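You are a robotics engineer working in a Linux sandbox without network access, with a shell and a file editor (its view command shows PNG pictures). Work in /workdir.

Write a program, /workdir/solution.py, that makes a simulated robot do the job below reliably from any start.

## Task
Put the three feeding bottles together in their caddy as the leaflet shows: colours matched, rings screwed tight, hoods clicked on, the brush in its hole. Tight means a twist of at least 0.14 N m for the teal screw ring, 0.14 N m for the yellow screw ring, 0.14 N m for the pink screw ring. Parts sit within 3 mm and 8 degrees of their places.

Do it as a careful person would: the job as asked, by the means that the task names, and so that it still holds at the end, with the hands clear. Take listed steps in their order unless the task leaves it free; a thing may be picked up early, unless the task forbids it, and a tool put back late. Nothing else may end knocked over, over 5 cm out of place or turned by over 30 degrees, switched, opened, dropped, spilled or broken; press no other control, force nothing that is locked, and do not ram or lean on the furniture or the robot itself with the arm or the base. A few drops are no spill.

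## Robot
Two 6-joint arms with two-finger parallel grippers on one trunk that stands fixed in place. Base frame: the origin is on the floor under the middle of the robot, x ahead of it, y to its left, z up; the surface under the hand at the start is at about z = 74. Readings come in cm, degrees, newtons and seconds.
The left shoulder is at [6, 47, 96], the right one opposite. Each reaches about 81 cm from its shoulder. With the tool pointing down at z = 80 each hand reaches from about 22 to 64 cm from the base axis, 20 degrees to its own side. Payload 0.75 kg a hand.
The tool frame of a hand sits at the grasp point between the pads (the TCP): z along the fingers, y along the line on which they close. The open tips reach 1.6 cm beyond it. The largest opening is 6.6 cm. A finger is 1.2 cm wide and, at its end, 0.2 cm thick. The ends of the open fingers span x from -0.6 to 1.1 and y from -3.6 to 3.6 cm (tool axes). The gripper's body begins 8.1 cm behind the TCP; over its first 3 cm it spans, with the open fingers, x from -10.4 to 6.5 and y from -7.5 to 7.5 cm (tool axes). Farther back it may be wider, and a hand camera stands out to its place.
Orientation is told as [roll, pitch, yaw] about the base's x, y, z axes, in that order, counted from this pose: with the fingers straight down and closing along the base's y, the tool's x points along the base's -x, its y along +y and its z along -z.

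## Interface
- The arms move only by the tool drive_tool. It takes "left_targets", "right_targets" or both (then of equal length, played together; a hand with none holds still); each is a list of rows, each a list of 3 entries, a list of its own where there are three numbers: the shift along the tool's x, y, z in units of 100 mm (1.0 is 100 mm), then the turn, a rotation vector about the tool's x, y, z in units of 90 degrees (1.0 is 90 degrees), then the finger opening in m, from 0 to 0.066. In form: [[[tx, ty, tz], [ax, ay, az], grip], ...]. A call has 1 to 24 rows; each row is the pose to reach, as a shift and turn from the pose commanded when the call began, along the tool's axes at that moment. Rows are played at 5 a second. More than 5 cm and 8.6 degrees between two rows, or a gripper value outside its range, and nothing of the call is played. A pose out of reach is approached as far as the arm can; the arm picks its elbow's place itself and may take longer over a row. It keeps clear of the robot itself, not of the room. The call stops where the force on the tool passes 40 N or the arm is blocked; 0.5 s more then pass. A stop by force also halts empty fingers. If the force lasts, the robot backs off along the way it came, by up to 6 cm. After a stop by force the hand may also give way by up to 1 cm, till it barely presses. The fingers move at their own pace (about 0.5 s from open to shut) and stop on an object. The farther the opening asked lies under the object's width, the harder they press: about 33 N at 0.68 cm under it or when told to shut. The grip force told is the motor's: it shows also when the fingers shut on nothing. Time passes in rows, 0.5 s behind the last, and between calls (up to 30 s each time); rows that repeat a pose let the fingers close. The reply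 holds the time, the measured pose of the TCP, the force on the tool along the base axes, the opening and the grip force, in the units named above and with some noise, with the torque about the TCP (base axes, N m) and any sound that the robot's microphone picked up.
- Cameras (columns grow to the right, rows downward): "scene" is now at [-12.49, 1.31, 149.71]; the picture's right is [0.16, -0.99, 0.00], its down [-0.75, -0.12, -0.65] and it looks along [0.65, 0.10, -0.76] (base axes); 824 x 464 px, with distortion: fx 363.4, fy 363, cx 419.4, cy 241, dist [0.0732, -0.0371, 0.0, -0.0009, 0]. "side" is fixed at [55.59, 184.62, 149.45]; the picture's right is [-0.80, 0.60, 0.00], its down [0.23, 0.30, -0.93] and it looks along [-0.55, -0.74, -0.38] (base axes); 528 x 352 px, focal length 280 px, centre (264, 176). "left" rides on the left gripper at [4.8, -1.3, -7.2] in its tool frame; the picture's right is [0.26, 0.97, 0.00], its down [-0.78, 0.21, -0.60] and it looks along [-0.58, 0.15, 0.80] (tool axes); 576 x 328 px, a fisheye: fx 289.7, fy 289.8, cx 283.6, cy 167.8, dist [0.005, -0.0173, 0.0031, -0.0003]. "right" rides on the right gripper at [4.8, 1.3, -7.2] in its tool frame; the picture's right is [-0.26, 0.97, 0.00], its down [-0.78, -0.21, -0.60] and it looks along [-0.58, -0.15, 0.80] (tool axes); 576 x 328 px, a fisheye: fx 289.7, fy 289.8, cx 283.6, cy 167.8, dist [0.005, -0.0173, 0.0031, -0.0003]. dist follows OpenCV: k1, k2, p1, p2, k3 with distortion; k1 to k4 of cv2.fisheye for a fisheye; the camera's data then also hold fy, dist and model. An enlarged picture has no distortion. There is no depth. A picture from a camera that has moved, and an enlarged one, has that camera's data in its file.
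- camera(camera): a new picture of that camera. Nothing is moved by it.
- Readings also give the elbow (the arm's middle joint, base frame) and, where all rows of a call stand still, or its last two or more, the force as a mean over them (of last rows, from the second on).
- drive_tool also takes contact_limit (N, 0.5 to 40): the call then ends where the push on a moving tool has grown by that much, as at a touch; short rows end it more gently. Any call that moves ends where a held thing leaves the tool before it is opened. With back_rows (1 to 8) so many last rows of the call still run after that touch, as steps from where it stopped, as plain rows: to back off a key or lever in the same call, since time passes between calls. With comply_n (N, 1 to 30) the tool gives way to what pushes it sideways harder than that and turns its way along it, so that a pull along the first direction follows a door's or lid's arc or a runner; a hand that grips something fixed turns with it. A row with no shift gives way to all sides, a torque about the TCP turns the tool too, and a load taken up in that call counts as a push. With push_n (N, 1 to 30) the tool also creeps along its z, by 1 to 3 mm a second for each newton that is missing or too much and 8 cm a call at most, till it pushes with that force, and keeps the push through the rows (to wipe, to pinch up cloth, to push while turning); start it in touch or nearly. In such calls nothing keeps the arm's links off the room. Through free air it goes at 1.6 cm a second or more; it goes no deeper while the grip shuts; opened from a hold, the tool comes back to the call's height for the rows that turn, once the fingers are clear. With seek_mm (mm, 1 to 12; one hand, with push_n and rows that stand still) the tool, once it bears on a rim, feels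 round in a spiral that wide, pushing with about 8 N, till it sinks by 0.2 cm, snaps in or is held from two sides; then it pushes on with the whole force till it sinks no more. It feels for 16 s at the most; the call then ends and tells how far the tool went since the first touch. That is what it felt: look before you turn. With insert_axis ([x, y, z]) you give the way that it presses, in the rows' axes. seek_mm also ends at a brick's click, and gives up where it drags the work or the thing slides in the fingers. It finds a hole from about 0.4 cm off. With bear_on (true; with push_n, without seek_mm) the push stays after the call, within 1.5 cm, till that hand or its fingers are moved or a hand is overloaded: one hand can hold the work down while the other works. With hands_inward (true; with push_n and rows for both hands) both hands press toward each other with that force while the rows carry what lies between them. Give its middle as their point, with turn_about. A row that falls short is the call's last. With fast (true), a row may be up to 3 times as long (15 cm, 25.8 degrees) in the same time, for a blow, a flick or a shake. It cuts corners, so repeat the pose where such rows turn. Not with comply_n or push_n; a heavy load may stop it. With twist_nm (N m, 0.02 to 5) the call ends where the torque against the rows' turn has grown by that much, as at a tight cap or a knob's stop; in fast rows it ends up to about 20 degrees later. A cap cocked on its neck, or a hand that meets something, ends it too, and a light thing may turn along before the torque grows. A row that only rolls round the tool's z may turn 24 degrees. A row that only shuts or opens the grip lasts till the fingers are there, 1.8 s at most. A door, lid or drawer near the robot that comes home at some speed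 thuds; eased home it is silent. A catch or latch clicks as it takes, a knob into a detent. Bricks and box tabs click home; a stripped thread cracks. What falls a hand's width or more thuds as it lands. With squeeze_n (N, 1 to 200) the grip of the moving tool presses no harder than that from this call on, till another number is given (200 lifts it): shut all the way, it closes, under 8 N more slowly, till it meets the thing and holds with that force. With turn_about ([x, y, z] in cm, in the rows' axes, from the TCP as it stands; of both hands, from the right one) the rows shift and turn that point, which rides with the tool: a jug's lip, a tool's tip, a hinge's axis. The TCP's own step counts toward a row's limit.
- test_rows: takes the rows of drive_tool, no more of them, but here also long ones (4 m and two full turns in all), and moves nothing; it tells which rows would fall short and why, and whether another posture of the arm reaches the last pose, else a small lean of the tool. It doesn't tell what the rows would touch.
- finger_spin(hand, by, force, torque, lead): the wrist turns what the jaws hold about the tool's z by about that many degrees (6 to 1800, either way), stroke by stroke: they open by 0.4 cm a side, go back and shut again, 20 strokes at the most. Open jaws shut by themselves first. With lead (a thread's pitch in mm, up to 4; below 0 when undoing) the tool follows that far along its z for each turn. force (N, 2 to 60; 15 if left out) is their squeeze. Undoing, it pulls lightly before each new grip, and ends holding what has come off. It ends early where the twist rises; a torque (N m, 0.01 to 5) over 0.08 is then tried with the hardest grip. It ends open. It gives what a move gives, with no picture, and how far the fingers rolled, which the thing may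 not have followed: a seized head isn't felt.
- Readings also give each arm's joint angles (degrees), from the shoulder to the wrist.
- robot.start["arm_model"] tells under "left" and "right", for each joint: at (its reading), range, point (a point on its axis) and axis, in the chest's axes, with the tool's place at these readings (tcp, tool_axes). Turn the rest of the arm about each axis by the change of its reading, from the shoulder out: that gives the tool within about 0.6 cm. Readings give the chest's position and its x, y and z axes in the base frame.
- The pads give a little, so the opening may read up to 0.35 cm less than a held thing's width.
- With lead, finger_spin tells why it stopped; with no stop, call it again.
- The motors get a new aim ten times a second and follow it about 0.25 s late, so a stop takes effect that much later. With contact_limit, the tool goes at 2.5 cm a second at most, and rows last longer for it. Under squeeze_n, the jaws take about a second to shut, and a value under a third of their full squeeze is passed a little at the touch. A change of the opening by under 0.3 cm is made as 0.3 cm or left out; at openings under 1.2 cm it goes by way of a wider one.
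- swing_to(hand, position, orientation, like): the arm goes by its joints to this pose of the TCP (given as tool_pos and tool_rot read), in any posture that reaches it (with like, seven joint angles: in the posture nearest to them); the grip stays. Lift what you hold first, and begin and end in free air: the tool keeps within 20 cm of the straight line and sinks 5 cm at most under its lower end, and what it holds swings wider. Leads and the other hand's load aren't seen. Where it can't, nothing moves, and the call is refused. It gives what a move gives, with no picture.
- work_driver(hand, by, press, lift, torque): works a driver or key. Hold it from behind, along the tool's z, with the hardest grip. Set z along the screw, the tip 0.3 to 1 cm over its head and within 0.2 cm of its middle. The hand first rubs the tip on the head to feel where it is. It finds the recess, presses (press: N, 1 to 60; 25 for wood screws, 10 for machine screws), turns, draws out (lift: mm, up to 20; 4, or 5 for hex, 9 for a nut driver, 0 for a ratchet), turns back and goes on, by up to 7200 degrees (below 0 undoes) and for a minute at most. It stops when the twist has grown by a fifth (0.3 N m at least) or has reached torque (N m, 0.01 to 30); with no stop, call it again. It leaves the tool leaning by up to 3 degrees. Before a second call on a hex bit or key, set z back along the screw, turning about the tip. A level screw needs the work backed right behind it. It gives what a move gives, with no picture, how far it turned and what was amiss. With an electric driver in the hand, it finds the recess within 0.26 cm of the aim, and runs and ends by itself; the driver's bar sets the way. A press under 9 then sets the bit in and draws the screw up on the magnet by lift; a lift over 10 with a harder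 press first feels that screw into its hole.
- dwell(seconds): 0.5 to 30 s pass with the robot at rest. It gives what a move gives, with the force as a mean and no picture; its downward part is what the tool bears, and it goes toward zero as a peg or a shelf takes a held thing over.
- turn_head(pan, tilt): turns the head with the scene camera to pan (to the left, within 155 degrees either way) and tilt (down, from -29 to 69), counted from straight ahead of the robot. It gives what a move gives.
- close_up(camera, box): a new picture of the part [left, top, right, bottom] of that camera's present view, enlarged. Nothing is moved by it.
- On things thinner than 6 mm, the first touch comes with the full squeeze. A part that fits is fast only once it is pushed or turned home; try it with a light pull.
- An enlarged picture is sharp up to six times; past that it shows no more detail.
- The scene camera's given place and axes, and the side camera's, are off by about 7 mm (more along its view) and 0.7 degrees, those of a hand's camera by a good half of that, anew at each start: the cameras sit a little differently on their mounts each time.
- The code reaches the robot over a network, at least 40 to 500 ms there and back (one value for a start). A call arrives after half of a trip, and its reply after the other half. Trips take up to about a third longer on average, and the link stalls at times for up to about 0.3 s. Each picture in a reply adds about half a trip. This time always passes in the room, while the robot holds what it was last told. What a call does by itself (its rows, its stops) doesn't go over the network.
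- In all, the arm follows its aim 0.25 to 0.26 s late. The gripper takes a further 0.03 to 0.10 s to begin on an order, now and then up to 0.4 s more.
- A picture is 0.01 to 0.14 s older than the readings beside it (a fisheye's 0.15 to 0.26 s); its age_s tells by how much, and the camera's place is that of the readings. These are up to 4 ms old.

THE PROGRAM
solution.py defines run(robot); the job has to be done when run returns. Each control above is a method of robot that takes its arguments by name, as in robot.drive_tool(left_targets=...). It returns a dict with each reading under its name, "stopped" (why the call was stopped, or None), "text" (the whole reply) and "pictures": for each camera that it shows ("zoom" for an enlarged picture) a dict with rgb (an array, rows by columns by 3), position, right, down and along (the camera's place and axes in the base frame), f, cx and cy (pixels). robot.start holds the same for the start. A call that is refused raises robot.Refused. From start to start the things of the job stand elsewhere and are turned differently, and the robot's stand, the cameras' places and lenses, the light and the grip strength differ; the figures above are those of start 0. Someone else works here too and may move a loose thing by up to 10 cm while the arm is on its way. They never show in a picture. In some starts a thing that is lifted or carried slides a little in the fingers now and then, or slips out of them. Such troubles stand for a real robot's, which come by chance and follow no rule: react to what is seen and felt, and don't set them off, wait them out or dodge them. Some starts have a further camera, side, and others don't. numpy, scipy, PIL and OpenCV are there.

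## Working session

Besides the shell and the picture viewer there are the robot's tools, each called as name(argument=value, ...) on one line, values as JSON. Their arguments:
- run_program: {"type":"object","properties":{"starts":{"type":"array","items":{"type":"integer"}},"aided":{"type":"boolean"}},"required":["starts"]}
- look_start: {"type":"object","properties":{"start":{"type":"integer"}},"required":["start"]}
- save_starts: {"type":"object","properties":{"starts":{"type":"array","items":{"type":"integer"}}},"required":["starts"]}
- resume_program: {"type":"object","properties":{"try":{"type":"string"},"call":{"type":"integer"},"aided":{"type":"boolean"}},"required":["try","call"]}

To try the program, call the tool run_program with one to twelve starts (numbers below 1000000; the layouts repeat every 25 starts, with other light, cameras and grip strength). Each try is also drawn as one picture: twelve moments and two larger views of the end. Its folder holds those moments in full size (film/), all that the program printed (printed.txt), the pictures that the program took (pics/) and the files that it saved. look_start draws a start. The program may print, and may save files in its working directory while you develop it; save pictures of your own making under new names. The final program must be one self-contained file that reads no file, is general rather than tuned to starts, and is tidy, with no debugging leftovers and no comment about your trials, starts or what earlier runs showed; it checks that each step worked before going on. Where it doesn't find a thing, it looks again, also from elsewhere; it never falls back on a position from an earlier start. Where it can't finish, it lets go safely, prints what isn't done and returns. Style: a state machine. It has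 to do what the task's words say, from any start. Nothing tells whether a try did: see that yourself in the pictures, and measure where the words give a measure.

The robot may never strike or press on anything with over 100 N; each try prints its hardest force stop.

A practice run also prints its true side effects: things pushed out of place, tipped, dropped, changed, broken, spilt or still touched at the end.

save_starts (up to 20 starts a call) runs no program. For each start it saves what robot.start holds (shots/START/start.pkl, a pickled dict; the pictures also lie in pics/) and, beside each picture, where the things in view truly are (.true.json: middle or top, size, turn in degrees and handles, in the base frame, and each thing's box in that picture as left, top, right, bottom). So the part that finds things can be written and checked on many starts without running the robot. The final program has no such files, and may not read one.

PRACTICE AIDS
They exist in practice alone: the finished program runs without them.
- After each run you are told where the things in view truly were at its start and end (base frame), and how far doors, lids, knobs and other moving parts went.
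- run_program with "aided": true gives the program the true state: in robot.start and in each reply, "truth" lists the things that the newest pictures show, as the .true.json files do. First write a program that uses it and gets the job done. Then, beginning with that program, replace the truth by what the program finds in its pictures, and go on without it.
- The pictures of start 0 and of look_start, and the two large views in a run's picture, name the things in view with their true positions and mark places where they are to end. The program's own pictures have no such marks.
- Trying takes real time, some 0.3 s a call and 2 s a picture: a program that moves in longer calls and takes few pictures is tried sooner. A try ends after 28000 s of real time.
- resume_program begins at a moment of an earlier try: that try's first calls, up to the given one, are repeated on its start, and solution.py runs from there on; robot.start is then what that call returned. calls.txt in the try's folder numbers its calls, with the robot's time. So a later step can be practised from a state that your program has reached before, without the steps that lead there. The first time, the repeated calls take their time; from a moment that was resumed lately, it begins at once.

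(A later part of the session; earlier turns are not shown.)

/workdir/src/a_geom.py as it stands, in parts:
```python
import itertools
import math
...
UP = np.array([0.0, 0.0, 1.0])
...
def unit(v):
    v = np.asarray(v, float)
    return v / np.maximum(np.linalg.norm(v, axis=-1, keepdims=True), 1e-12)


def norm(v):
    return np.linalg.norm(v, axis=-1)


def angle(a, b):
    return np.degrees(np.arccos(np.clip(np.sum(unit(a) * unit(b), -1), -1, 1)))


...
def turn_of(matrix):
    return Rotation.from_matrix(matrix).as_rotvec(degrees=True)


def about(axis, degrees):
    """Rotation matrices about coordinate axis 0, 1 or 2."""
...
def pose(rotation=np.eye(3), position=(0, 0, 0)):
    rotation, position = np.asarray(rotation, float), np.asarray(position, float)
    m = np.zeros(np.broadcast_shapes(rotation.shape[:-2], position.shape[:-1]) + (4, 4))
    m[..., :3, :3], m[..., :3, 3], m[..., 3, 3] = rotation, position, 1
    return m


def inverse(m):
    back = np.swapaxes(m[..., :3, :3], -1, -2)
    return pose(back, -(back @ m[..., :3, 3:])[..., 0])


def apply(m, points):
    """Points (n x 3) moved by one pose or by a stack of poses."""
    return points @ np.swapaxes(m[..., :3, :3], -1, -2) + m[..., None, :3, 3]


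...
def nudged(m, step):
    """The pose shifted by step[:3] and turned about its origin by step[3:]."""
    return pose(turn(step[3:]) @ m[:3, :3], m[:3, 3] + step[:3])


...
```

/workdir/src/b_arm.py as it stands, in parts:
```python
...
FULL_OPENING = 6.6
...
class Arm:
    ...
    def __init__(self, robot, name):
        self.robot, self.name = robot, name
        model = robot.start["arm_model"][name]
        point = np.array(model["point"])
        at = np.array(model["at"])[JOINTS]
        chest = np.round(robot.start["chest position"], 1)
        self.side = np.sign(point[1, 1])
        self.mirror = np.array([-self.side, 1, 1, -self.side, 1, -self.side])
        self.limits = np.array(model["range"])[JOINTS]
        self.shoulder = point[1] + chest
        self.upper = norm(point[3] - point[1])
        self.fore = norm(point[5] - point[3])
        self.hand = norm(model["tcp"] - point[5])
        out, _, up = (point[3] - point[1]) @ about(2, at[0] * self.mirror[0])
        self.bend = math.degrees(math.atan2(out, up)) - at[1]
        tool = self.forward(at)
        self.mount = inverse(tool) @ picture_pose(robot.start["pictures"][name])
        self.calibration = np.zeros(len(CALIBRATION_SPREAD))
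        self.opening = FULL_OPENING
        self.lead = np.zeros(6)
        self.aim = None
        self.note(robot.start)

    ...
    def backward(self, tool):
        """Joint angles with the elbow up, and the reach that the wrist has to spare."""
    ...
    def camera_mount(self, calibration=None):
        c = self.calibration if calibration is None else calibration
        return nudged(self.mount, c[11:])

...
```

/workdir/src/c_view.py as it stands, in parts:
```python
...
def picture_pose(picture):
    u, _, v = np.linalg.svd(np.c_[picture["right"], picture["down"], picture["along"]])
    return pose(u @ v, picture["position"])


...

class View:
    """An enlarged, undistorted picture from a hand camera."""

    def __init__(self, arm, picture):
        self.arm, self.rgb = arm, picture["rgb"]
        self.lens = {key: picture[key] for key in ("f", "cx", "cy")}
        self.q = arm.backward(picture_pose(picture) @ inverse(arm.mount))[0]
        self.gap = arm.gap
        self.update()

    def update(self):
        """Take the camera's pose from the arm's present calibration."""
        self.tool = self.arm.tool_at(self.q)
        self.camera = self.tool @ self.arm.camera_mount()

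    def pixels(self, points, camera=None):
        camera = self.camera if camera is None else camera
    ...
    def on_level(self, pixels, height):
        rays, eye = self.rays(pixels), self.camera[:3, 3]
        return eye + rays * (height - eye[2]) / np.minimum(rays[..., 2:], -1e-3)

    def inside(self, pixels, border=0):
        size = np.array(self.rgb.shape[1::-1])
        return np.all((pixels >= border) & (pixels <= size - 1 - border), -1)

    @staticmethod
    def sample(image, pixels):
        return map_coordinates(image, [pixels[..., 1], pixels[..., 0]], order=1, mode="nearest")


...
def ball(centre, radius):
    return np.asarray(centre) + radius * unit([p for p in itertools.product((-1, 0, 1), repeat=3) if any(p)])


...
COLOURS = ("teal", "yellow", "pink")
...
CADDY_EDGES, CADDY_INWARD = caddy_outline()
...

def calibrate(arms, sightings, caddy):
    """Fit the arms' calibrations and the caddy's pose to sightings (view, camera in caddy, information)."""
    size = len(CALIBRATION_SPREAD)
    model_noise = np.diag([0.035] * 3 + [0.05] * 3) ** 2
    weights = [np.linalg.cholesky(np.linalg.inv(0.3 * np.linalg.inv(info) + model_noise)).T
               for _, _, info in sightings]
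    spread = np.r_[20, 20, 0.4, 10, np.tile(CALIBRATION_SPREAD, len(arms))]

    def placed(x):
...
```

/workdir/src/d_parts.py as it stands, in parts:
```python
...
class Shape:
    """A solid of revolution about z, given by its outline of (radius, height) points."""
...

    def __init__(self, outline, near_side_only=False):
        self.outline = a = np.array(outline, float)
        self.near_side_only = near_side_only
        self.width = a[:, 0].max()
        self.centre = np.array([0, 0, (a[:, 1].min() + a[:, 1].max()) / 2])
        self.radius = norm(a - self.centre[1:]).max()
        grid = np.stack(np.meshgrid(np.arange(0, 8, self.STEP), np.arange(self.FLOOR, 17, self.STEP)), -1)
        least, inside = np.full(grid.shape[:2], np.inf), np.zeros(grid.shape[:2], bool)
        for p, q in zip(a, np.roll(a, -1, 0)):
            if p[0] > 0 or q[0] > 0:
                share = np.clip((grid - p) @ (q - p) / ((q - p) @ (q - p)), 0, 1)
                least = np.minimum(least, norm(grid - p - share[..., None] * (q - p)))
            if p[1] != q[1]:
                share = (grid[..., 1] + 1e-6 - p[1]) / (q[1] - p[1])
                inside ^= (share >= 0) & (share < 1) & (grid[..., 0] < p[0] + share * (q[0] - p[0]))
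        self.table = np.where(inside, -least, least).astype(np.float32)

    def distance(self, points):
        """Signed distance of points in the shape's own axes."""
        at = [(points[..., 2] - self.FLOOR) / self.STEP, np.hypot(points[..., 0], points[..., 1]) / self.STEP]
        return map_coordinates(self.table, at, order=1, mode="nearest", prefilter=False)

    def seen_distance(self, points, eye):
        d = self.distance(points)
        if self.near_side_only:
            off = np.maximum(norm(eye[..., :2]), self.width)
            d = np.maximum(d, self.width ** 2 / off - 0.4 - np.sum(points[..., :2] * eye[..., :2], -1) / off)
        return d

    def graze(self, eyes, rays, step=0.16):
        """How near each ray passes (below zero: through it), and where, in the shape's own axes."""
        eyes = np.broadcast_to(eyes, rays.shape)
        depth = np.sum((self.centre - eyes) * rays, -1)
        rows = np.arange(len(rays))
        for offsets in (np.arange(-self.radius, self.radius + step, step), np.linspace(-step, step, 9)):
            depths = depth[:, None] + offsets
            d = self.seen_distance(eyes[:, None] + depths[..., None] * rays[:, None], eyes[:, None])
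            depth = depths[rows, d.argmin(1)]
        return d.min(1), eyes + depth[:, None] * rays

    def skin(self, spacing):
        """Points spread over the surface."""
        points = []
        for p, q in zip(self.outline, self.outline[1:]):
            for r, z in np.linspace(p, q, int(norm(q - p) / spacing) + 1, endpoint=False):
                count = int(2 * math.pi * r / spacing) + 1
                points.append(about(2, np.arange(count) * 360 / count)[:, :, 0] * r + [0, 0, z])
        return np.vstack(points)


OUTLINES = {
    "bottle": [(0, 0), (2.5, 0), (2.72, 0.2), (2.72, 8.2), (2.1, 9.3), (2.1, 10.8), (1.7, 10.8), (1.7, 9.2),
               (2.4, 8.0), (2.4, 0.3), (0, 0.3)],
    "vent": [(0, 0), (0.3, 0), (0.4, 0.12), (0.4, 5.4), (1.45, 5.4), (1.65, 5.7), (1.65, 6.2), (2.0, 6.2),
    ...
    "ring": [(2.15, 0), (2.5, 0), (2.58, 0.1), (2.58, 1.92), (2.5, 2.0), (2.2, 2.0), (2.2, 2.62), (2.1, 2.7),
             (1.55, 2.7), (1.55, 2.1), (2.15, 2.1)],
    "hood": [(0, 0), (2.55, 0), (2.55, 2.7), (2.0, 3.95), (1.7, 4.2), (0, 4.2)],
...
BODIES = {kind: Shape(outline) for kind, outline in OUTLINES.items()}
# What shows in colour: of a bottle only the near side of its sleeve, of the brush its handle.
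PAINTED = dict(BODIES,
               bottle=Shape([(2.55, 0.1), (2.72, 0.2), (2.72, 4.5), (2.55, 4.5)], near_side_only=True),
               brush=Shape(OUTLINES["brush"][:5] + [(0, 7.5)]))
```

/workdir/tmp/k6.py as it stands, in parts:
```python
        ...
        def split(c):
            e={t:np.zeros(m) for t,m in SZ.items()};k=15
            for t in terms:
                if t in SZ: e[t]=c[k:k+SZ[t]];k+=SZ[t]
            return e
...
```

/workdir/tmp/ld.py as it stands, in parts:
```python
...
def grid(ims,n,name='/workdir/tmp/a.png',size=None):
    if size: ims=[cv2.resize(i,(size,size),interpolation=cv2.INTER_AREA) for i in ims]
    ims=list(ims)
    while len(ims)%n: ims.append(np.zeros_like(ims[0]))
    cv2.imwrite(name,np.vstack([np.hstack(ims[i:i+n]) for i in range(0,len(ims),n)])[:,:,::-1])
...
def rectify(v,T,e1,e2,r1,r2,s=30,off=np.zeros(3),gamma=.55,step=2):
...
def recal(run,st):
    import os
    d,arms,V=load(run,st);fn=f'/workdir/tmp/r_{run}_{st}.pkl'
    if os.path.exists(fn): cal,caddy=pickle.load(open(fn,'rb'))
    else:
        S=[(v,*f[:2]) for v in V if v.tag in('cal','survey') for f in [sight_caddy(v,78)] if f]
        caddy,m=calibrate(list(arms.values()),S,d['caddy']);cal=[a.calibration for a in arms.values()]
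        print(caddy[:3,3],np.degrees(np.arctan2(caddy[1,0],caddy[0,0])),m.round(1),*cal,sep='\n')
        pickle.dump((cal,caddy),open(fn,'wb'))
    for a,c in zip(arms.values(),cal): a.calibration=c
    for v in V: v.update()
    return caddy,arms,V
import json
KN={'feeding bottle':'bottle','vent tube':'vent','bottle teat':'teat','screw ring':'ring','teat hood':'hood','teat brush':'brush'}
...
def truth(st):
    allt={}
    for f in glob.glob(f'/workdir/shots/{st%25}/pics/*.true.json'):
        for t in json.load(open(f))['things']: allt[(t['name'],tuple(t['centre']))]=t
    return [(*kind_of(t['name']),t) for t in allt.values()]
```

View /workdir/tmp/a.png

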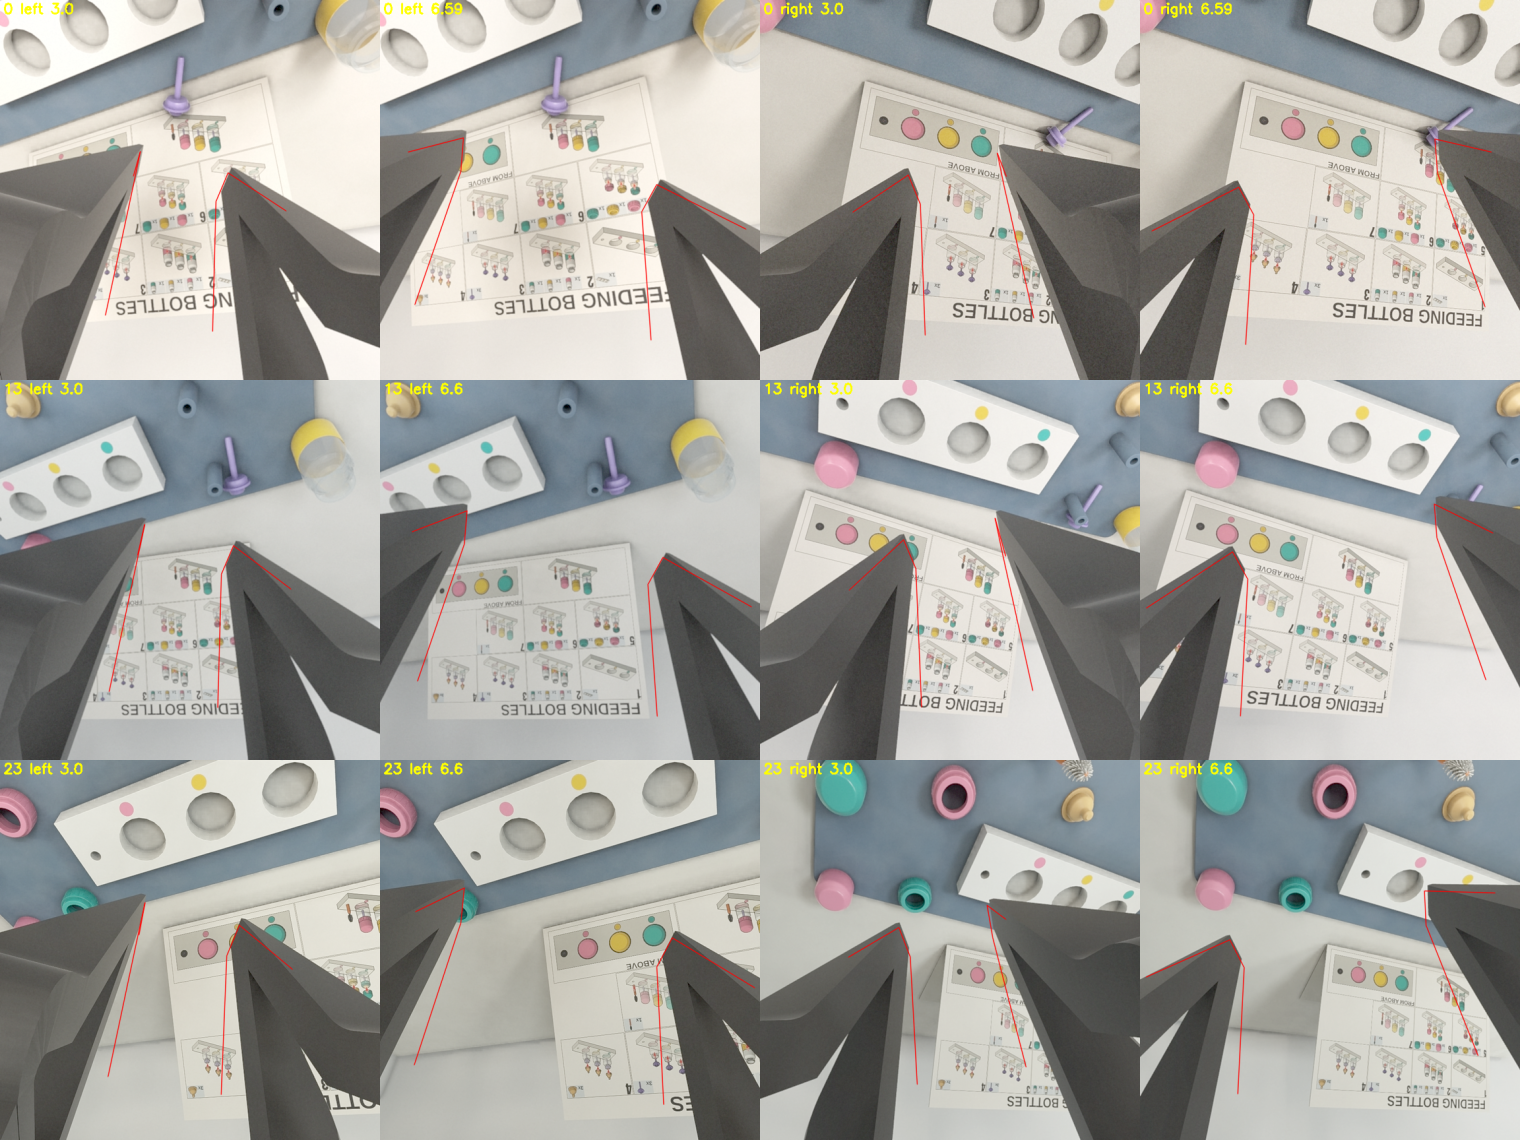

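```bash
cd /workdir && python - <<'EOF'
s=open('src/c_view.py').read()
old=s[s.index("class View:"):s.index("    def update(self):")]
new='''# The corners of the finger on the +y side, in tool axes, with the jaws shut.
FINGER = np.array([[x, y, z] for z, xs, ys in ((1.6, (-0.5, 0.85), (0, 0.25)), (-2.5, (-2.3, 2.2), (0.3, 2.2)),
                                              (-4.6, (-3.0, 2.6), (0.5, 2.7))) for x in xs for y in ys])


class View:
    """An enlarged, undistorted picture from a hand camera."""

    def __init__(self, arm, picture):
        self.arm, self.rgb = arm, picture["rgb"]
        self.lens = {key: picture[key] for key in ("f", "cx", "cy")}
        self.q = arm.backward(picture_pose(picture) @ inverse(arm.mount))[0]
        self.gap = arm.gap
        self.update()

    @functools.cached_property
    def hsv(self):
        balanced = (self.rgb / (255 * self.arm.white)).astype(np.float32)
        return cv2.split(cv2.cvtColor(cv2.GaussianBlur(balanced, (0, 0), 0.8), cv2.COLOR_RGB2HSV))

    @functools.cached_property
    def blind(self):
        """Where the hand's own fingers hide the view."""
        mask = np.zeros(self.rgb.shape[:2], np.uint8)
        for side in (1, -1):
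            corners = (FINGER[:, None] + ball([0, self.gap / 2, 0], 0.2)).reshape(-1, 3) * [1, side, 1]
            pixels = np.clip(self.pixels(apply(self.tool, corners)), -3e4, 3e4)
            cv2.fillConvexPoly(mask, cv2.convexHull(pixels.astype(np.int32)), 1)
        return mask > 0

    @functools.cached_property
    def masks(self):
        """Where each colour shows."""
        hue, saturation, value = self.hsv

        def within(low, high, least):
            return (hue > low) & (hue < high) & (saturation > least) & (value > 0.12) & ~self.blind

        def cleaned(mask):
            return cv2.morphologyEx(mask.astype(np.uint8), cv2.MORPH_OPEN, np.ones((3, 3))) > 0

        warm, golden = within(27, 62, 0.3), hue + 35 * saturation > 63
        orange = cleaned(within(8, 29, 0.5) & (hue < 9 + 28 * saturation))
        tan = cleaned(warm & ~golden & ~orange)
        return {"teal": cleaned(within(150, 192, 0.42)), "pink": cleaned(within(315, 358, 0.3)),
                "yellow": cleaned(warm & ~tan & ~orange & (saturation > 0.45)), "tan": tan, "orange": orange,
                "purple": cleaned(within(232, 285, 0.18)), "blue": within(198, 224, 0.16)}

    def outline(self, mask):
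        """The places between the pixels where a mask ends, away from the fingers."""
        clear = cv2.dilate(self.blind.astype(np.uint8), np.ones((5, 5))) == 0
        across = np.argwhere((mask[:, 1:] != mask[:, :-1]) & clear[:, 1:]) + [0, 0.5]
        down = np.argwhere((mask[1:] != mask[:-1]) & clear[1:]) + [0.5, 0]
        return np.vstack([across, down])[:, ::-1]

'''
s=s.replace(old,new)
s=s.replace("""        self.camera = self.tool @ self.arm.camera_mount()
""","""        self.camera = self.tool @ self.arm.camera_mount()
        self.eye = self.camera[:3, 3]
""")
s=s.replace("""        rays, eye = self.rays(pixels), self.camera[:3, 3]
        return eye + rays * (height - eye[2]) / np.minimum(rays[..., 2:], -1e-3)""","""        rays = self.rays(pixels)
        return self.eye + rays * (height - self.eye[2]) / np.minimum(rays[..., 2:], -1e-3)""")
s=s.replace("""    @staticmethod
    def sample(""","""    def shows(self, mask, pixels):
        \"\"\"The mask at these pixels; false outside the picture.\"\"\"
        at = np.clip(np.round(pixels), 0, np.array(mask.shape[::-1]) - 1).astype(int)
        return mask[at[..., 1], at[..., 0]] & self.inside(pixels)

    @staticmethod
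    def sample(""")
s=s.replace("""def calibrate(""",'''def white_of(view, camera):
    """The camera's colour cast, from the caddy's white top."""
    pixels = view.pixels(CADDY_EDGES + 0.3 * CADDY_INWARD, camera)
    colours = np.stack([view.sample(view.rgb[..., i].astype(float), pixels[view.shows(~view.blind, pixels)])
                        for i in range(3)], -1)
    return np.median(colours / np.maximum(colours[:, 1:2], 1), 0)


def calibrate(''')
open('src/c_view.py','w').write(s)
s=open('src/a_geom.py').read()
s=s.replace("import itertools","import functools\nimport itertools")
open('src/a_geom.py','w').write(s)
s=open('src/b_arm.py').read()
s=s.replace("        self.opening = FULL_OPENING\n","        self.white = np.ones(3)\n        self.opening = FULL_OPENING\n",1)
open('src/b_arm.py','w').write(s)
s=open('tmp/ld.py').read()
s=s.replace("    for v in V: v.update()\n    return caddy,arms,V","    for v in V: v.update()\n    for a in arms.values(): a.white=np.median([white_of(v,inverse(caddy)@v.camera) for v in V if v.arm is a and v.tag=='cal'][:3],0)\n    return caddy,arms,V")
open('tmp/ld.py','w').write(s)
EOF
cat >> src/d_parts.py <<'EOF'
PAINTS = {"bottle": COLOURS, "vent": ["purple"] * 3, "teat": ["tan"] * 3, "ring": COLOURS, "hood": COLOURS,
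          "brush": ["orange"]}
SKINS = {kind: shape.skin(0.6) for kind, shape in BODIES.items()}
# The ways in which a part can rest on a level top: the angle of its axis from the vertical.
RESTS = {"bottle": (0, 90), "vent": (75, 0), "teat": (0, 113), "ring": (0, 180, 90), "hood": (0, 180, 90),
         "brush": (0, 88)}


def resting(kind, place, tilt, azimuth=0.0):
    """The pose of a part that rests with its middle over a place on a level top."""
    axes = about(2, azimuth) @ about(1, tilt)
    middle = axes @ BODIES[kind].centre
    return pose(axes, np.asarray(place) - [middle[0], middle[1], (SKINS[kind] @ axes[2]).min()])


def fit_shape(shape, start, eyes, rays, scales, spread=(3, 3, 3, 30, 30, 30)):
    """Move a shape till the rays graze it; spread tells how far it may lie from its start."""
    middle = pose(position=shape.centre)
    first = at = start @ middle
    stiffness = np.diag(np.asarray(spread, float) ** -2)
    for scale in scales:
        axes = at[:3, :3]
        own_eyes, own_rays = (eyes - at[:3, 3]) @ axes + shape.centre, rays @ axes
        miss, touch = shape.graze(own_eyes, own_rays, max(0.12, min(scale, 0.3)))
        across = unit(np.cross(own_rays, [0.31, 0.52, 0.79]))
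        normal = sum(way * (shape.seen_distance(touch + 0.03 * way, own_eyes)
                            - shape.seen_distance(touch - 0.03 * way, own_eyes))[:, None] / 0.06
                     for way in (across, np.cross(own_rays, across)))
        slope = np.c_[normal @ axes.T, np.radians(np.cross(touch - shape.centre, normal)) @ axes.T]
        weight = 60 / len(rays) / scale ** 2 / (1 + (miss / scale) ** 2) ** 2
        drift = np.r_[at[:3, 3] - first[:3, 3], turn_of(axes @ first[:3, :3].T)]
        at = nudged(at, np.linalg.solve(slope.T @ (weight[:, None] * slope) + stiffness,
                                        slope.T @ (weight * miss) - stiffness @ drift))
    return at @ inverse(middle)


def edge_rays(views, masks, centre, radius, most):
    """Eyes and rays of the masks' outlines that pass near a point."""
    eyes, rays = [np.zeros((0, 3))], [np.zeros((0, 3))]
    for view, mask in zip(views, masks):
        found = view.rays(view.outline(mask))
        found = found[(norm(np.cross(centre - view.eye, found)) < radius) & (found @ (centre - view.eye) > 0)]
        rays.append(found[np.random.default_rng(0).permutation(len(found))[:most]])
        eyes.append(np.tile(view.eye, (len(rays[-1]), 1)))
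    return np.vstack(eyes), np.vstack(rays)


def middle_of(kind, place):
    return apply(place, PAINTED[kind].centre[None])[0]


def passing(shape, place, eye, rays):
    """For each ray: how near it passes a placed shape, and at what depth."""
    centre = apply(place, shape.centre[None])[0] - eye
    miss, depth = norm(np.cross(centre, rays)) - shape.radius, rays @ centre
    near = miss < 0.7
    if near.any():
        own_eye = (eye - place[:3, 3]) @ place[:3, :3]
        miss[near], touch = shape.graze(own_eye, rays[near] @ place[:3, :3], 0.25)
        depth[near] = norm(touch - own_eye)
    return miss, depth
EOF
cd tmp; export OMP_NUM_THREADS=1 OPENBLAS_NUM_THREADS=1; cat >> ld.py <<'EOF'
COL=dict(teal=(0,255,200),yellow=(255,255,0),pink=(255,60,160),purple=(150,0,255),tan=(170,100,40),orange=(255,80,0),blue=(30,60,110))
def painted(v):
    im=(v.rgb*.4).astype(np.uint8)
    for p,m in v.masks.items(): im[m]=COL[p]
    im[v.blind]=(im[v.blind]*.5+(40,0,0)).astype(np.uint8);return im
def draw(im,v,kind,P,col=(255,0,0),shape=None):
    sh=shape or PAINTED[kind];uv=v.pixels(apply(P,ball(sh.centre,sh.radius*1.1)));lo=np.clip(uv.min(0),0,575).astype(int);hi=np.clip(uv.max(0),0,575).astype(int)
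    if (hi-lo).min()<3: return im
    st=max(1,int((hi-lo).max()/130));g=np.stack(np.meshgrid(np.arange(lo[0],hi[0],st),np.arange(lo[1],hi[1],st)),-1)
    d=passing(sh,P,v.eye,v.rays(g.reshape(-1,2)))[0].reshape(g.shape[:2]).astype(np.float32)
    if st>1: d=cv2.warpAffine(d,np.array([[st,0,0],[0,st,0.]]),((d.shape[1]-1)*st+1,(d.shape[0]-1)*st+1))
    cs,_=cv2.findContours((d<0).astype(np.uint8),cv2.RETR_LIST,cv2.CHAIN_APPROX_NONE);cv2.drawContours(im,cs,-1,col,1,offset=tuple(int(x) for x in lo));return im
EOF
cat > t7.py <<'EOF'
from ld import *
import time
ims=[]
for run,st in (('006',0),('006',9),('007',0)):
    caddy,arms,V=recal(run,st);T=truth(st)
    for v in V:
        if not isinstance(v.tag,dict): continue
        k,c,t=min(T,key=lambda e:norm(np.array(e[2]['centre'])-v.tag['centre']))
        best=None;t0=time.time()
        for az in range(0,360,45) if t['tilt'] else [0]:
            R=about(2,az)@about(1,t['tilt']);P=pose(R,t['centre']-R@BODIES[k].centre)
            e,r=edge_rays([v],[v.masks[c]],middle_of(k,P),PAINTED[k].radius+1,300)
            if len(r)<10: continue
            F=fit_shape(PAINTED[k],P,e,r,(1,.7,.5,.35,.25,.15,.1,.07,.05,.05))
            m=passing(PAINTED[k],F,v.eye,r)[0];s=(abs(m)<.05).mean()
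            if best is None or s>best[0]: best=s,F,m
        s,F,m=best
        print(k,c,round(s,2),np.median(m).round(3),apply(F,BODIES[k].centre[None])[0]-t['centre'],angle(F[:3,2],UP).round(1),t['tilt'],round(time.time()-t0,2))
        im=cv2.addWeighted(painted(v),.35,v.rgb,.65,0);ims.append(draw(im,v,k,F))
grid([ims[i] for i in (0,1,2,3,5,6,7,8,9,11,14,17)],4,size=400)
EOF
python t7.py
```

```text
bottle teal 0.28 -0.062 [ 1.22  0.15 -1.02] 20.5 0 0.06
vent purple 1.0 0.008 [-0.48  0.17  0.19] 75.2 75 0.22
teat tan 1.0 0.001 [-0.2   0.05 -0.17] 0.2 0 0.04
vent purple 0.86 -0.002 [-0.09  0.56 -0.23] 4.0 0 0.04
teat tan 1.0 0.001 [-0.22  0.19 -0.09] 0.3 0 0.04
brush orange 0.55 0.004 [-0.16  0.23 -0.55] 8.3 0 0.04
ring teal 0.73 -0.002 [-0.18  0.18  0.05] 0.9 0 0.03
hood teal 0.83 -0.001 [-0.34 -0.    0.58] 1.0 0 0.05
bottle teal 0.32 -0.06 [ 1.44  1.48 -0.4 ] 24.8 0 0.05
vent purple 1.0 0.005 [-0.26 -0.05  0.02] 75.0 76 0.24
teat tan 1.0 0.001 [-0.15  0.06 -0.3 ] 0.1 0 0.05
bottle pink 0.53 -0.017 [-0.39 -0.05  1.05] 87.8 90 0.31
teat tan 1.0 0.0 [-0.19  0.04 -0.14] 0.2 0 0.04
brush orange 0.66 0.001 [-0.18  0.14 -0.74] 9.9 0 0.05
hood teal 0.43 -0.01 [-0.31 -0.09  0.31] 6.4 0 0.04
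bottle teal 0.75 -0.004 [-0.69  0.73  0.01] 0.8 0 0.06Traceback (most recent call last):
  File "/workdir/tmp/t7.py", line 17, in <module>
    s,F,m=best
    ^^^^^
TypeError: cannot unpack non-iterable NoneType object
```

View /workdir/tmp/a.png

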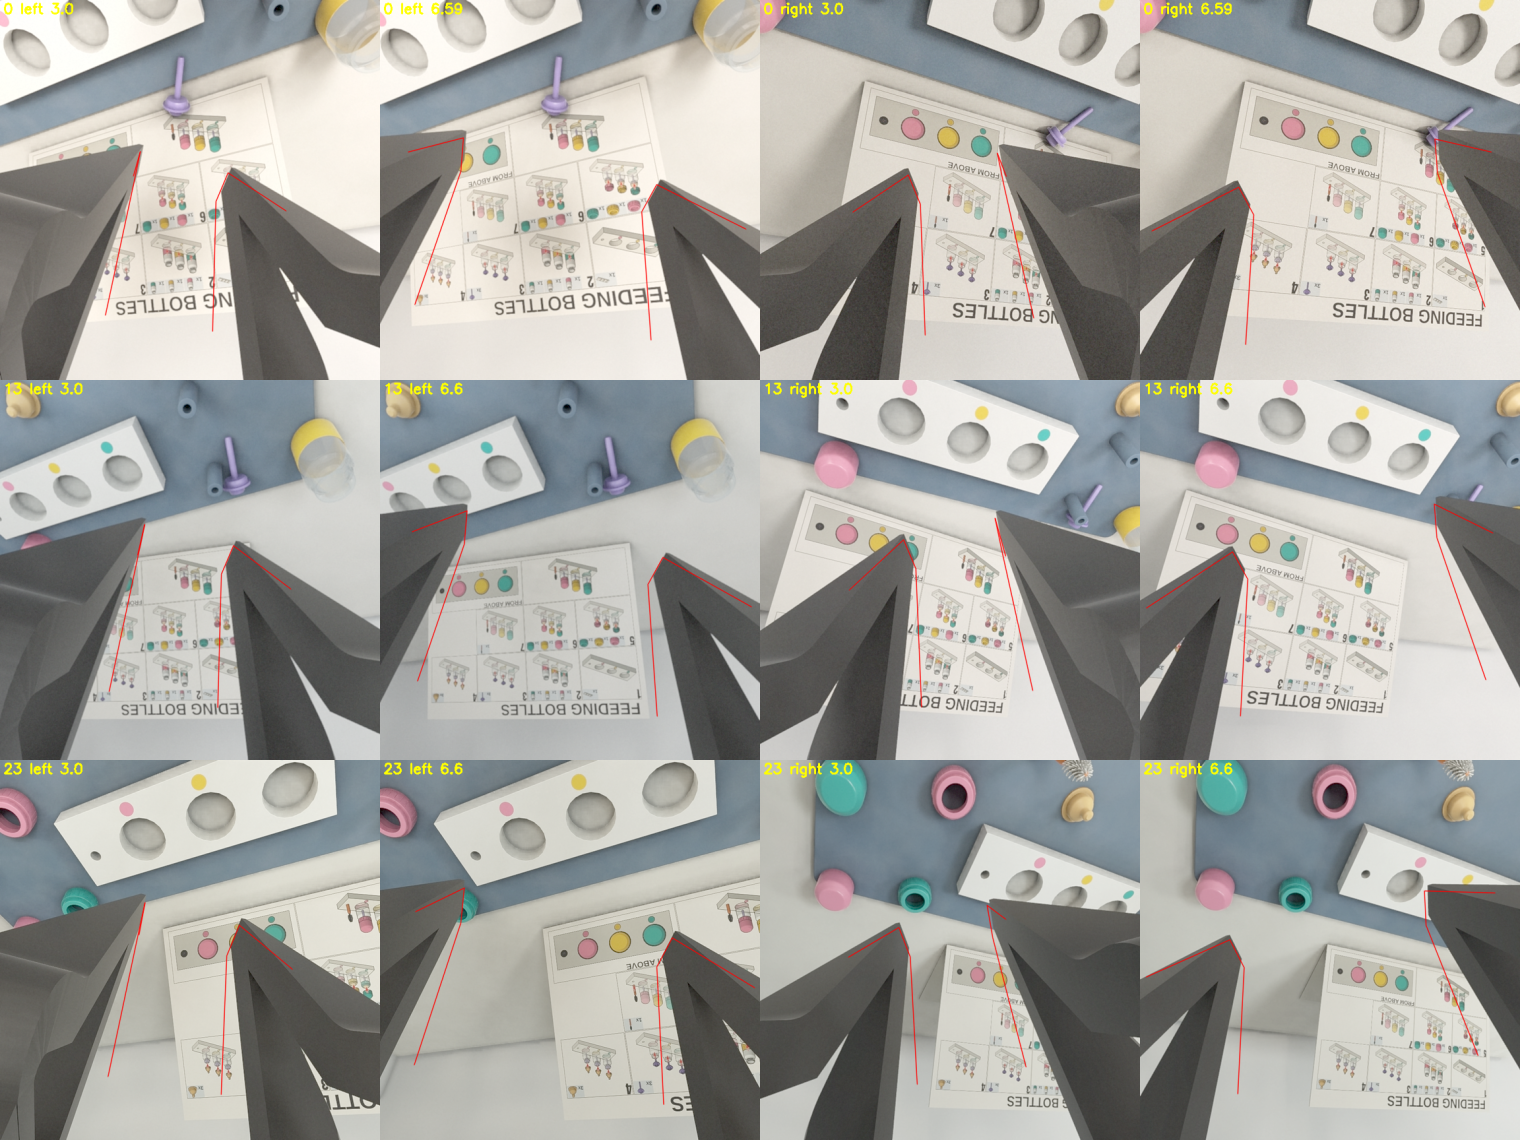

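```bash
cd /workdir/tmp; export OMP_NUM_THREADS=1 OPENBLAS_NUM_THREADS=1; sed -i 's/        s,F,m=best/        if best is None: continue\n        s,F,m=best/' t7.py; sed -i 's/(0,1,2,3,5,6,7,8,9,11,14,17)\],4,size=400/(0,5,6,7,8,11,14,15)],4,size=380/' t7.py; python t7.py | tail -7
```

```text
bottle teal 0.75 -0.004 [-0.69  0.73  0.01] 0.8 0 0.04
teat tan 0.55 -0.011 [-0.47  0.09 -0.07] 0.5 0 0.03
vent purple 0.96 -0.004 [-0.25  0.02  0.08] 0.6 0 0.03
vent purple 0.97 -0.001 [-0.2  -0.03  0.07] 0.8 0 0.03
ring yellow 0.2 -0.07 [ 0.4  -2.11  0.47] 18.7 0 0.03
brush orange 0.68 -0.003 [-0.06  1.55  0.8 ] 8.1 0 0.03
brush orange 0.85 0.0 [-0.13  0.93  0.07] 2.4 0 0.03
```

View /workdir/tmp/a.png

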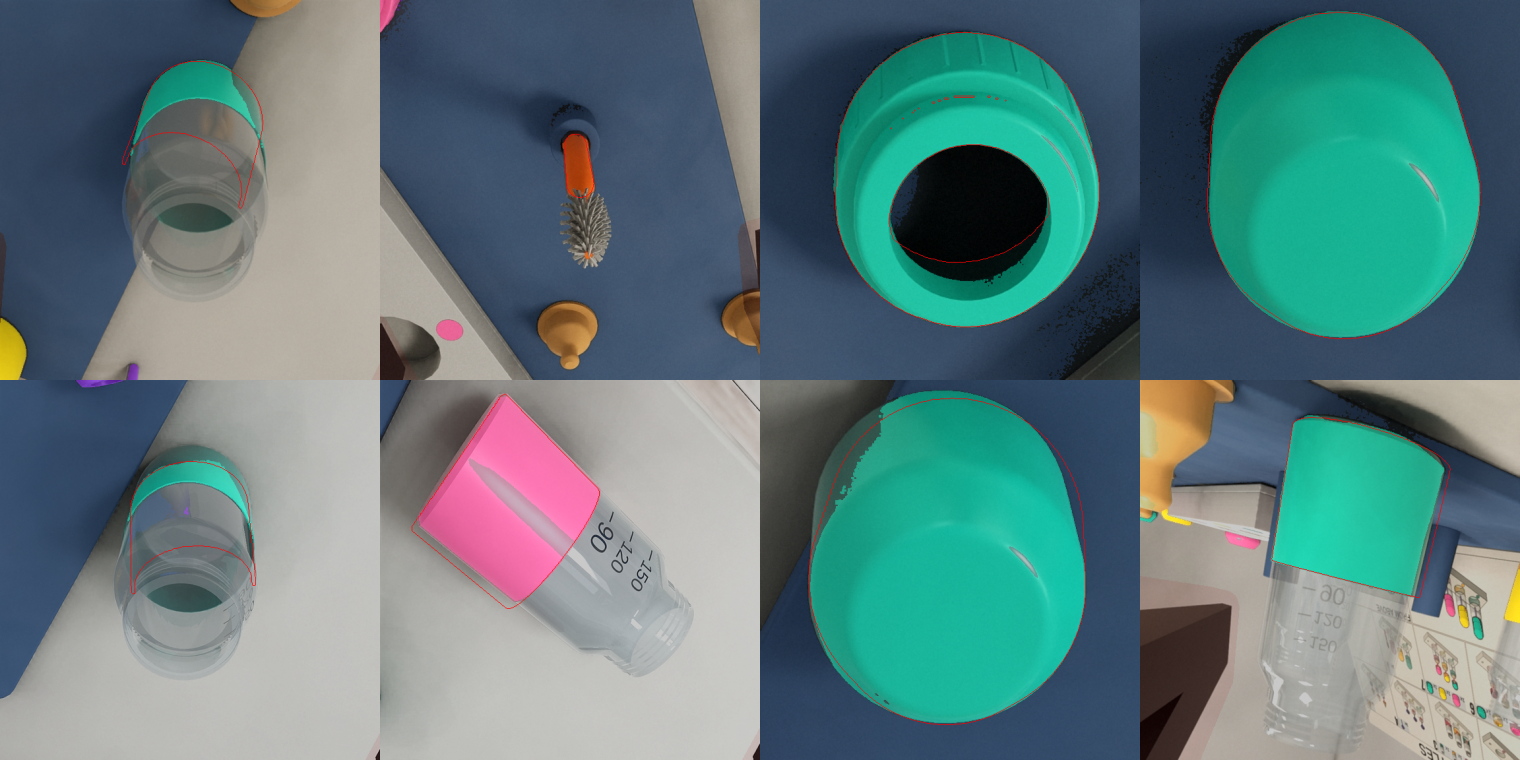

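```bash
cd /workdir && python - <<'EOF'
s=open('src/d_parts.py').read()
a=s.index("    def seen_distance");b=s.index("    def skin(")
s=s[:a]+'''    def graze(self, eyes, rays, step=0.16):
        """How near each ray passes (below zero: through it), where, and the normal there; in own axes."""
        eyes = np.broadcast_to(eyes, rays.shape)
        depth = np.sum((self.centre - eyes) * rays, -1)
        rows = np.arange(len(rays))
        for offsets in (np.arange(-self.radius, self.radius + step, step), np.linspace(-step, step, 9)):
            depths = depth[:, None] + offsets
            d = self.distance(eyes[:, None] + depths[..., None] * rays[:, None])
            depth = depths[rows, d.argmin(1)]
        touch = eyes + depth[:, None] * rays
        across = unit(np.cross(rays, [0.31, 0.52, 0.79]))
        normal = sum(way * (self.distance(touch + 0.03 * way) - self.distance(touch - 0.03 * way))[:, None] / 0.06
                     for way in (across, np.cross(rays, across)))
        return d.min(1), touch, normal

'''+s[b:]
s=s.replace("def __init__(self, outline, near_side_only=False):","def __init__(self, outline):").replace("        self.near_side_only = near_side_only\n","")
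s=s.replace('''

OUTLINES = {''','''

class Sleeve:
    """The coloured band of a bottle. Only its near side shows; the clear wall bleaches the rest."""

    width, low, high = 2.72, 0.15, 4.5
    centre = np.array([0, 0, (low + high) / 2])
    radius = math.hypot(width, (high - low) / 2)

    def graze(self, eyes, rays, step=None):
        eyes = np.broadcast_to(eyes, rays.shape)
        level = np.maximum(norm(rays[:, :2]), 1e-3)
        nearest = eyes - rays * (np.sum(eyes[:, :2] * rays[:, :2], 1) / level ** 2)[:, None]
        aside = norm(nearest[:, :2])
        entry = nearest - rays * (np.sqrt(np.maximum(self.width ** 2 - aside ** 2, 0)) / level)[:, None]
        outward = unit(entry * [1, 1, 0])
        rim = unit(np.cross(rays, np.cross(UP, outward)))
        rim = rim * np.sign(rim[:, 2:] * (entry[:, 2:] - self.centre[2]))
        end = np.where(entry[:, 2] > self.centre[2], self.high, self.low)
        over = (entry[:, 2] - end) * rim[:, 2]
        at_rim = (over > aside - self.width)[:, None]
        return (np.maximum(over, aside - self.width),
                np.where(at_rim, self.width * outward + end[:, None] * UP, nearest),
                np.where(at_rim, rim, unit(nearest * [1, 1, 0])))


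OUTLINES = {''')
a=s.index("# What shows in colour");b=s.index("PAINTS = {")
s=s[:a]+'''PAINTED = dict(BODIES, bottle=Sleeve(), brush=Shape(OUTLINES["brush"][:5] + [(0, 7.5)]))
'''+s[b:]
a=s.index("        miss, touch = shape.graze(own_eyes");b=s.index("        slope = np.c_")
s=s[:a]+"        miss, touch, normal = shape.graze(own_eyes, own_rays, max(0.12, min(scale, 0.3)))\n"+s[b:]
s=s.replace("miss[near], touch = shape.graze","miss[near], touch, _ = shape.graze")
s=s.replace("(1.55, 2.1), (2.15, 2.1)","(1.55, 2.3), (2.0, 2.3), (2.15, 1.9)")
open('src/d_parts.py','w').write(s)
s=open('src/c_view.py').read()
s=s.replace('within(150, 192, 0.42)','within(150, 192, 0.3)').replace('within(315, 358, 0.3)','within(315, 358, 0.24)').replace("(saturation > 0.45)","(saturation > 0.38)")
s=s.replace('''    def outline(self, mask):
        """The places between the pixels where a mask ends, away from the fingers."""
        clear = cv2.dilate(self.blind.astype(np.uint8), np.ones((5, 5))) == 0
''','''    @functools.cached_property
    def sharp(self):
        """Where the colour changes abruptly, away from the fingers."""
        smooth = cv2.GaussianBlur(self.rgb.astype(np.float32), (0, 0), 1.2)
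        change = norm(np.concatenate([cv2.Sobel(smooth, -1, 1, 0), cv2.Sobel(smooth, -1, 0, 1)], -1)) / 8
        near_fingers = cv2.dilate(self.blind.astype(np.uint8), np.ones((5, 5))) > 0
        return (change > 1.5 + 0.015 * norm(smooth)) & ~near_fingers

    def outline(self, mask):
        """The places between the pixels where a mask ends at a sharp edge."""
        clear = self.sharp
''')
open('src/c_view.py','w').write(s)
EOF
cd tmp; export OMP_NUM_THREADS=1 OPENBLAS_NUM_THREADS=1; sed -i 's/ims.append(draw(im,v,k,F))/im=draw(im,v,k,F);uv=v.pixels(e+r).astype(int);im[uv[:,1],uv[:,0]]=255;ims.append(im)/' t7.py; python t7.py
```

```text
bottle teal 0.64 0.018 [-0.18  0.37 -0.45] 1.4 0 0.08
vent purple 1.0 0.008 [-0.48  0.17  0.19] 75.2 75 0.27
teat tan 1.0 0.001 [-0.2   0.05 -0.17] 0.2 0 0.06
vent purple 0.89 -0.0 [-0.21  0.45 -0.1 ] 2.1 0 0.07
teat tan 1.0 0.0 [-0.22  0.19 -0.08] 0.3 0 0.07
brush orange 0.48 0.004 [-0.16  0.25 -0.69] 8.7 0 0.07
ring teal 0.8 -0.0 [-0.19  0.16  0.11] 0.9 0 0.07
hood teal 0.87 -0.002 [-0.34 -0.    0.6 ] 1.0 0 0.07
bottle teal 0.6 0.019 [ 0.    0.16 -0.43] 0.8 0 0.05
vent purple 1.0 0.005 [-0.26 -0.05  0.02] 75.0 76 0.26
teat tan 1.0 0.001 [-0.15  0.06 -0.3 ] 0.1 0 0.06
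bottle pink 1.0 0.0 [-0.1  -1.49 -0.67] 90.7 90 0.1
teat tan 1.0 0.0 [-0.19  0.04 -0.14] 0.2 0 0.06
brush orange 0.65 0.0 [-0.19  0.13 -0.79] 10.2 0 0.06
hood teal 0.81 -0.001 [-0.38 -0.2   0.47] 0.7 0 0.06
bottle teal 0.77 0.002 [-0.78  0.86  0.02] 0.9 0 0.05
teat tan 0.76 0.002 [-0.46  0.12 -0.07] 0.9 0 0.06
vent purple 0.96 -0.004 [-0.25  0.02  0.08] 0.6 0 0.07
vent purple 0.97 -0.001 [-0.2  -0.03  0.07] 0.8 0 0.06
ring yellow 0.38 -0.027 [ 0.52 -2.7   0.47] 15.4 0 0.06
brush orange 0.68 -0.003 [-0.06  1.55  0.8 ] 8.1 0 0.07
brush orange 0.88 -0.001 [-0.13  0.9   0.07] 0.8 0 0.07
```

View /workdir/tmp/a.png

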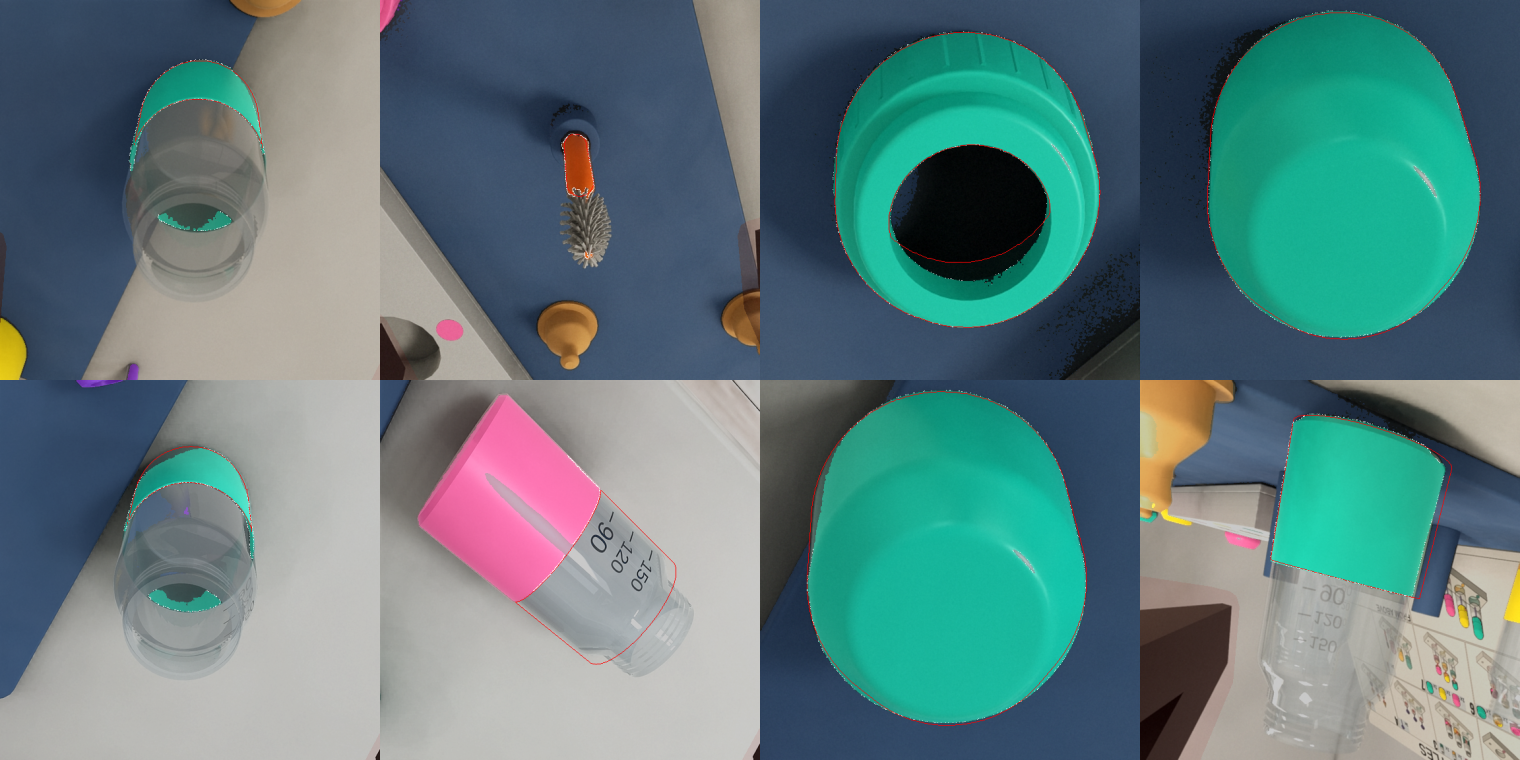

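```bash
cd /workdir/tmp; export OMP_NUM_THREADS=1 OPENBLAS_NUM_THREADS=1; cat > t8.py <<'EOF'
from ld import *
ims=[]
for st in (0,13,23):
    caddy,arms,V=recal('007',st);V=[v for v in V if v.tag in('survey','cal','own')]
    g=np.stack(np.meshgrid(np.arange(12,30,.3),np.arange(-26,26,.3),np.arange(-4,8,.3),indexing='ij'),-1).reshape(-1,3);W=apply(caddy,g)
    cs=[]
    for c in COLOURS:
        yes=np.zeros(len(g));seen=np.zeros(len(g))
        for v in V:
            uv=v.pixels(W);yes+=v.shows(v.masks[c],uv);seen+=v.shows(~v.blind,uv)
        sc=yes/(seen+1);ok=sc>.9*sc.max();cs.append(g[ok].mean(0));print(st,c,cs[-1],g[ok].std(0),sc.max().round(2))
    cs=np.array(cs);u=unit((cs[0]-cs[2])*[1,1,0]);n=np.cross(u,UP)
    v=max([v for v in V if v.tag=='own' and v.gap>5],key=lambda v:v.arm.side)
    for lean in(10,15,20,25,30,35):
        e2=UP*np.cos(np.radians(lean))+n*np.sin(np.radians(lean))
        R=[rectify(v,caddy,-u,e2,(-5,8),(3,20),6,cs[1],step=50).astype(float).mean(2) for v in V if v.tag=='own' and v.gap>5]
        print(lean,np.corrcoef(R[0].ravel(),R[1].ravel())[0,1].round(2),end=' ')
    print()
    e2=UP*np.cos(np.radians(20))+n*np.sin(np.radians(20))
    ims+=[rectify(v,caddy,-u,e2,(-34,16),(-8,32),10,cs[1],step=4) for v in V if v.tag=='own' and v.gap>5]
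grid([ims[i] for i in(0,2,4,1,3,5)],3)
EOF
python t8.py
```

```text
0 teal [16.76 -3.99  0.99] [0.81 5.31 1.09] 0.97
0 yellow [16.78 -8.5   0.92] [0.75 6.56 0.94] 0.96
0 pink [ 16.75 -11.99   0.99] [0.69 8.78 0.79] 0.96
10 0.02 15 0.05 20 0.16 25 0.23 30 0.44 35 0.28 
13 teal [21.07 -0.79  0.98] [1.43 5.2  1.06] 0.96
13 yellow [20.45 -5.35  0.88] [1.47 6.37 0.99] 0.96
13 pink [ 18.74 -10.9    0.32] [2.97 7.24 1.49] 0.96
10 -0.07 15 -0.04 20 -0.04 25 -0.08 30 -0.0 35 -0.17 
23 teal [19.84  4.59  0.89] [0.92 4.08 0.96] 0.95
23 yellow [19.88  0.15  0.87] [0.96 5.6  0.93] 0.95
23 pink [19.82 -3.7   0.88] [0.91 7.73 0.83] 0.95
10 0.08 15 0.07 20 0.09 25 0.09 30 0.42 35 0.21 
```

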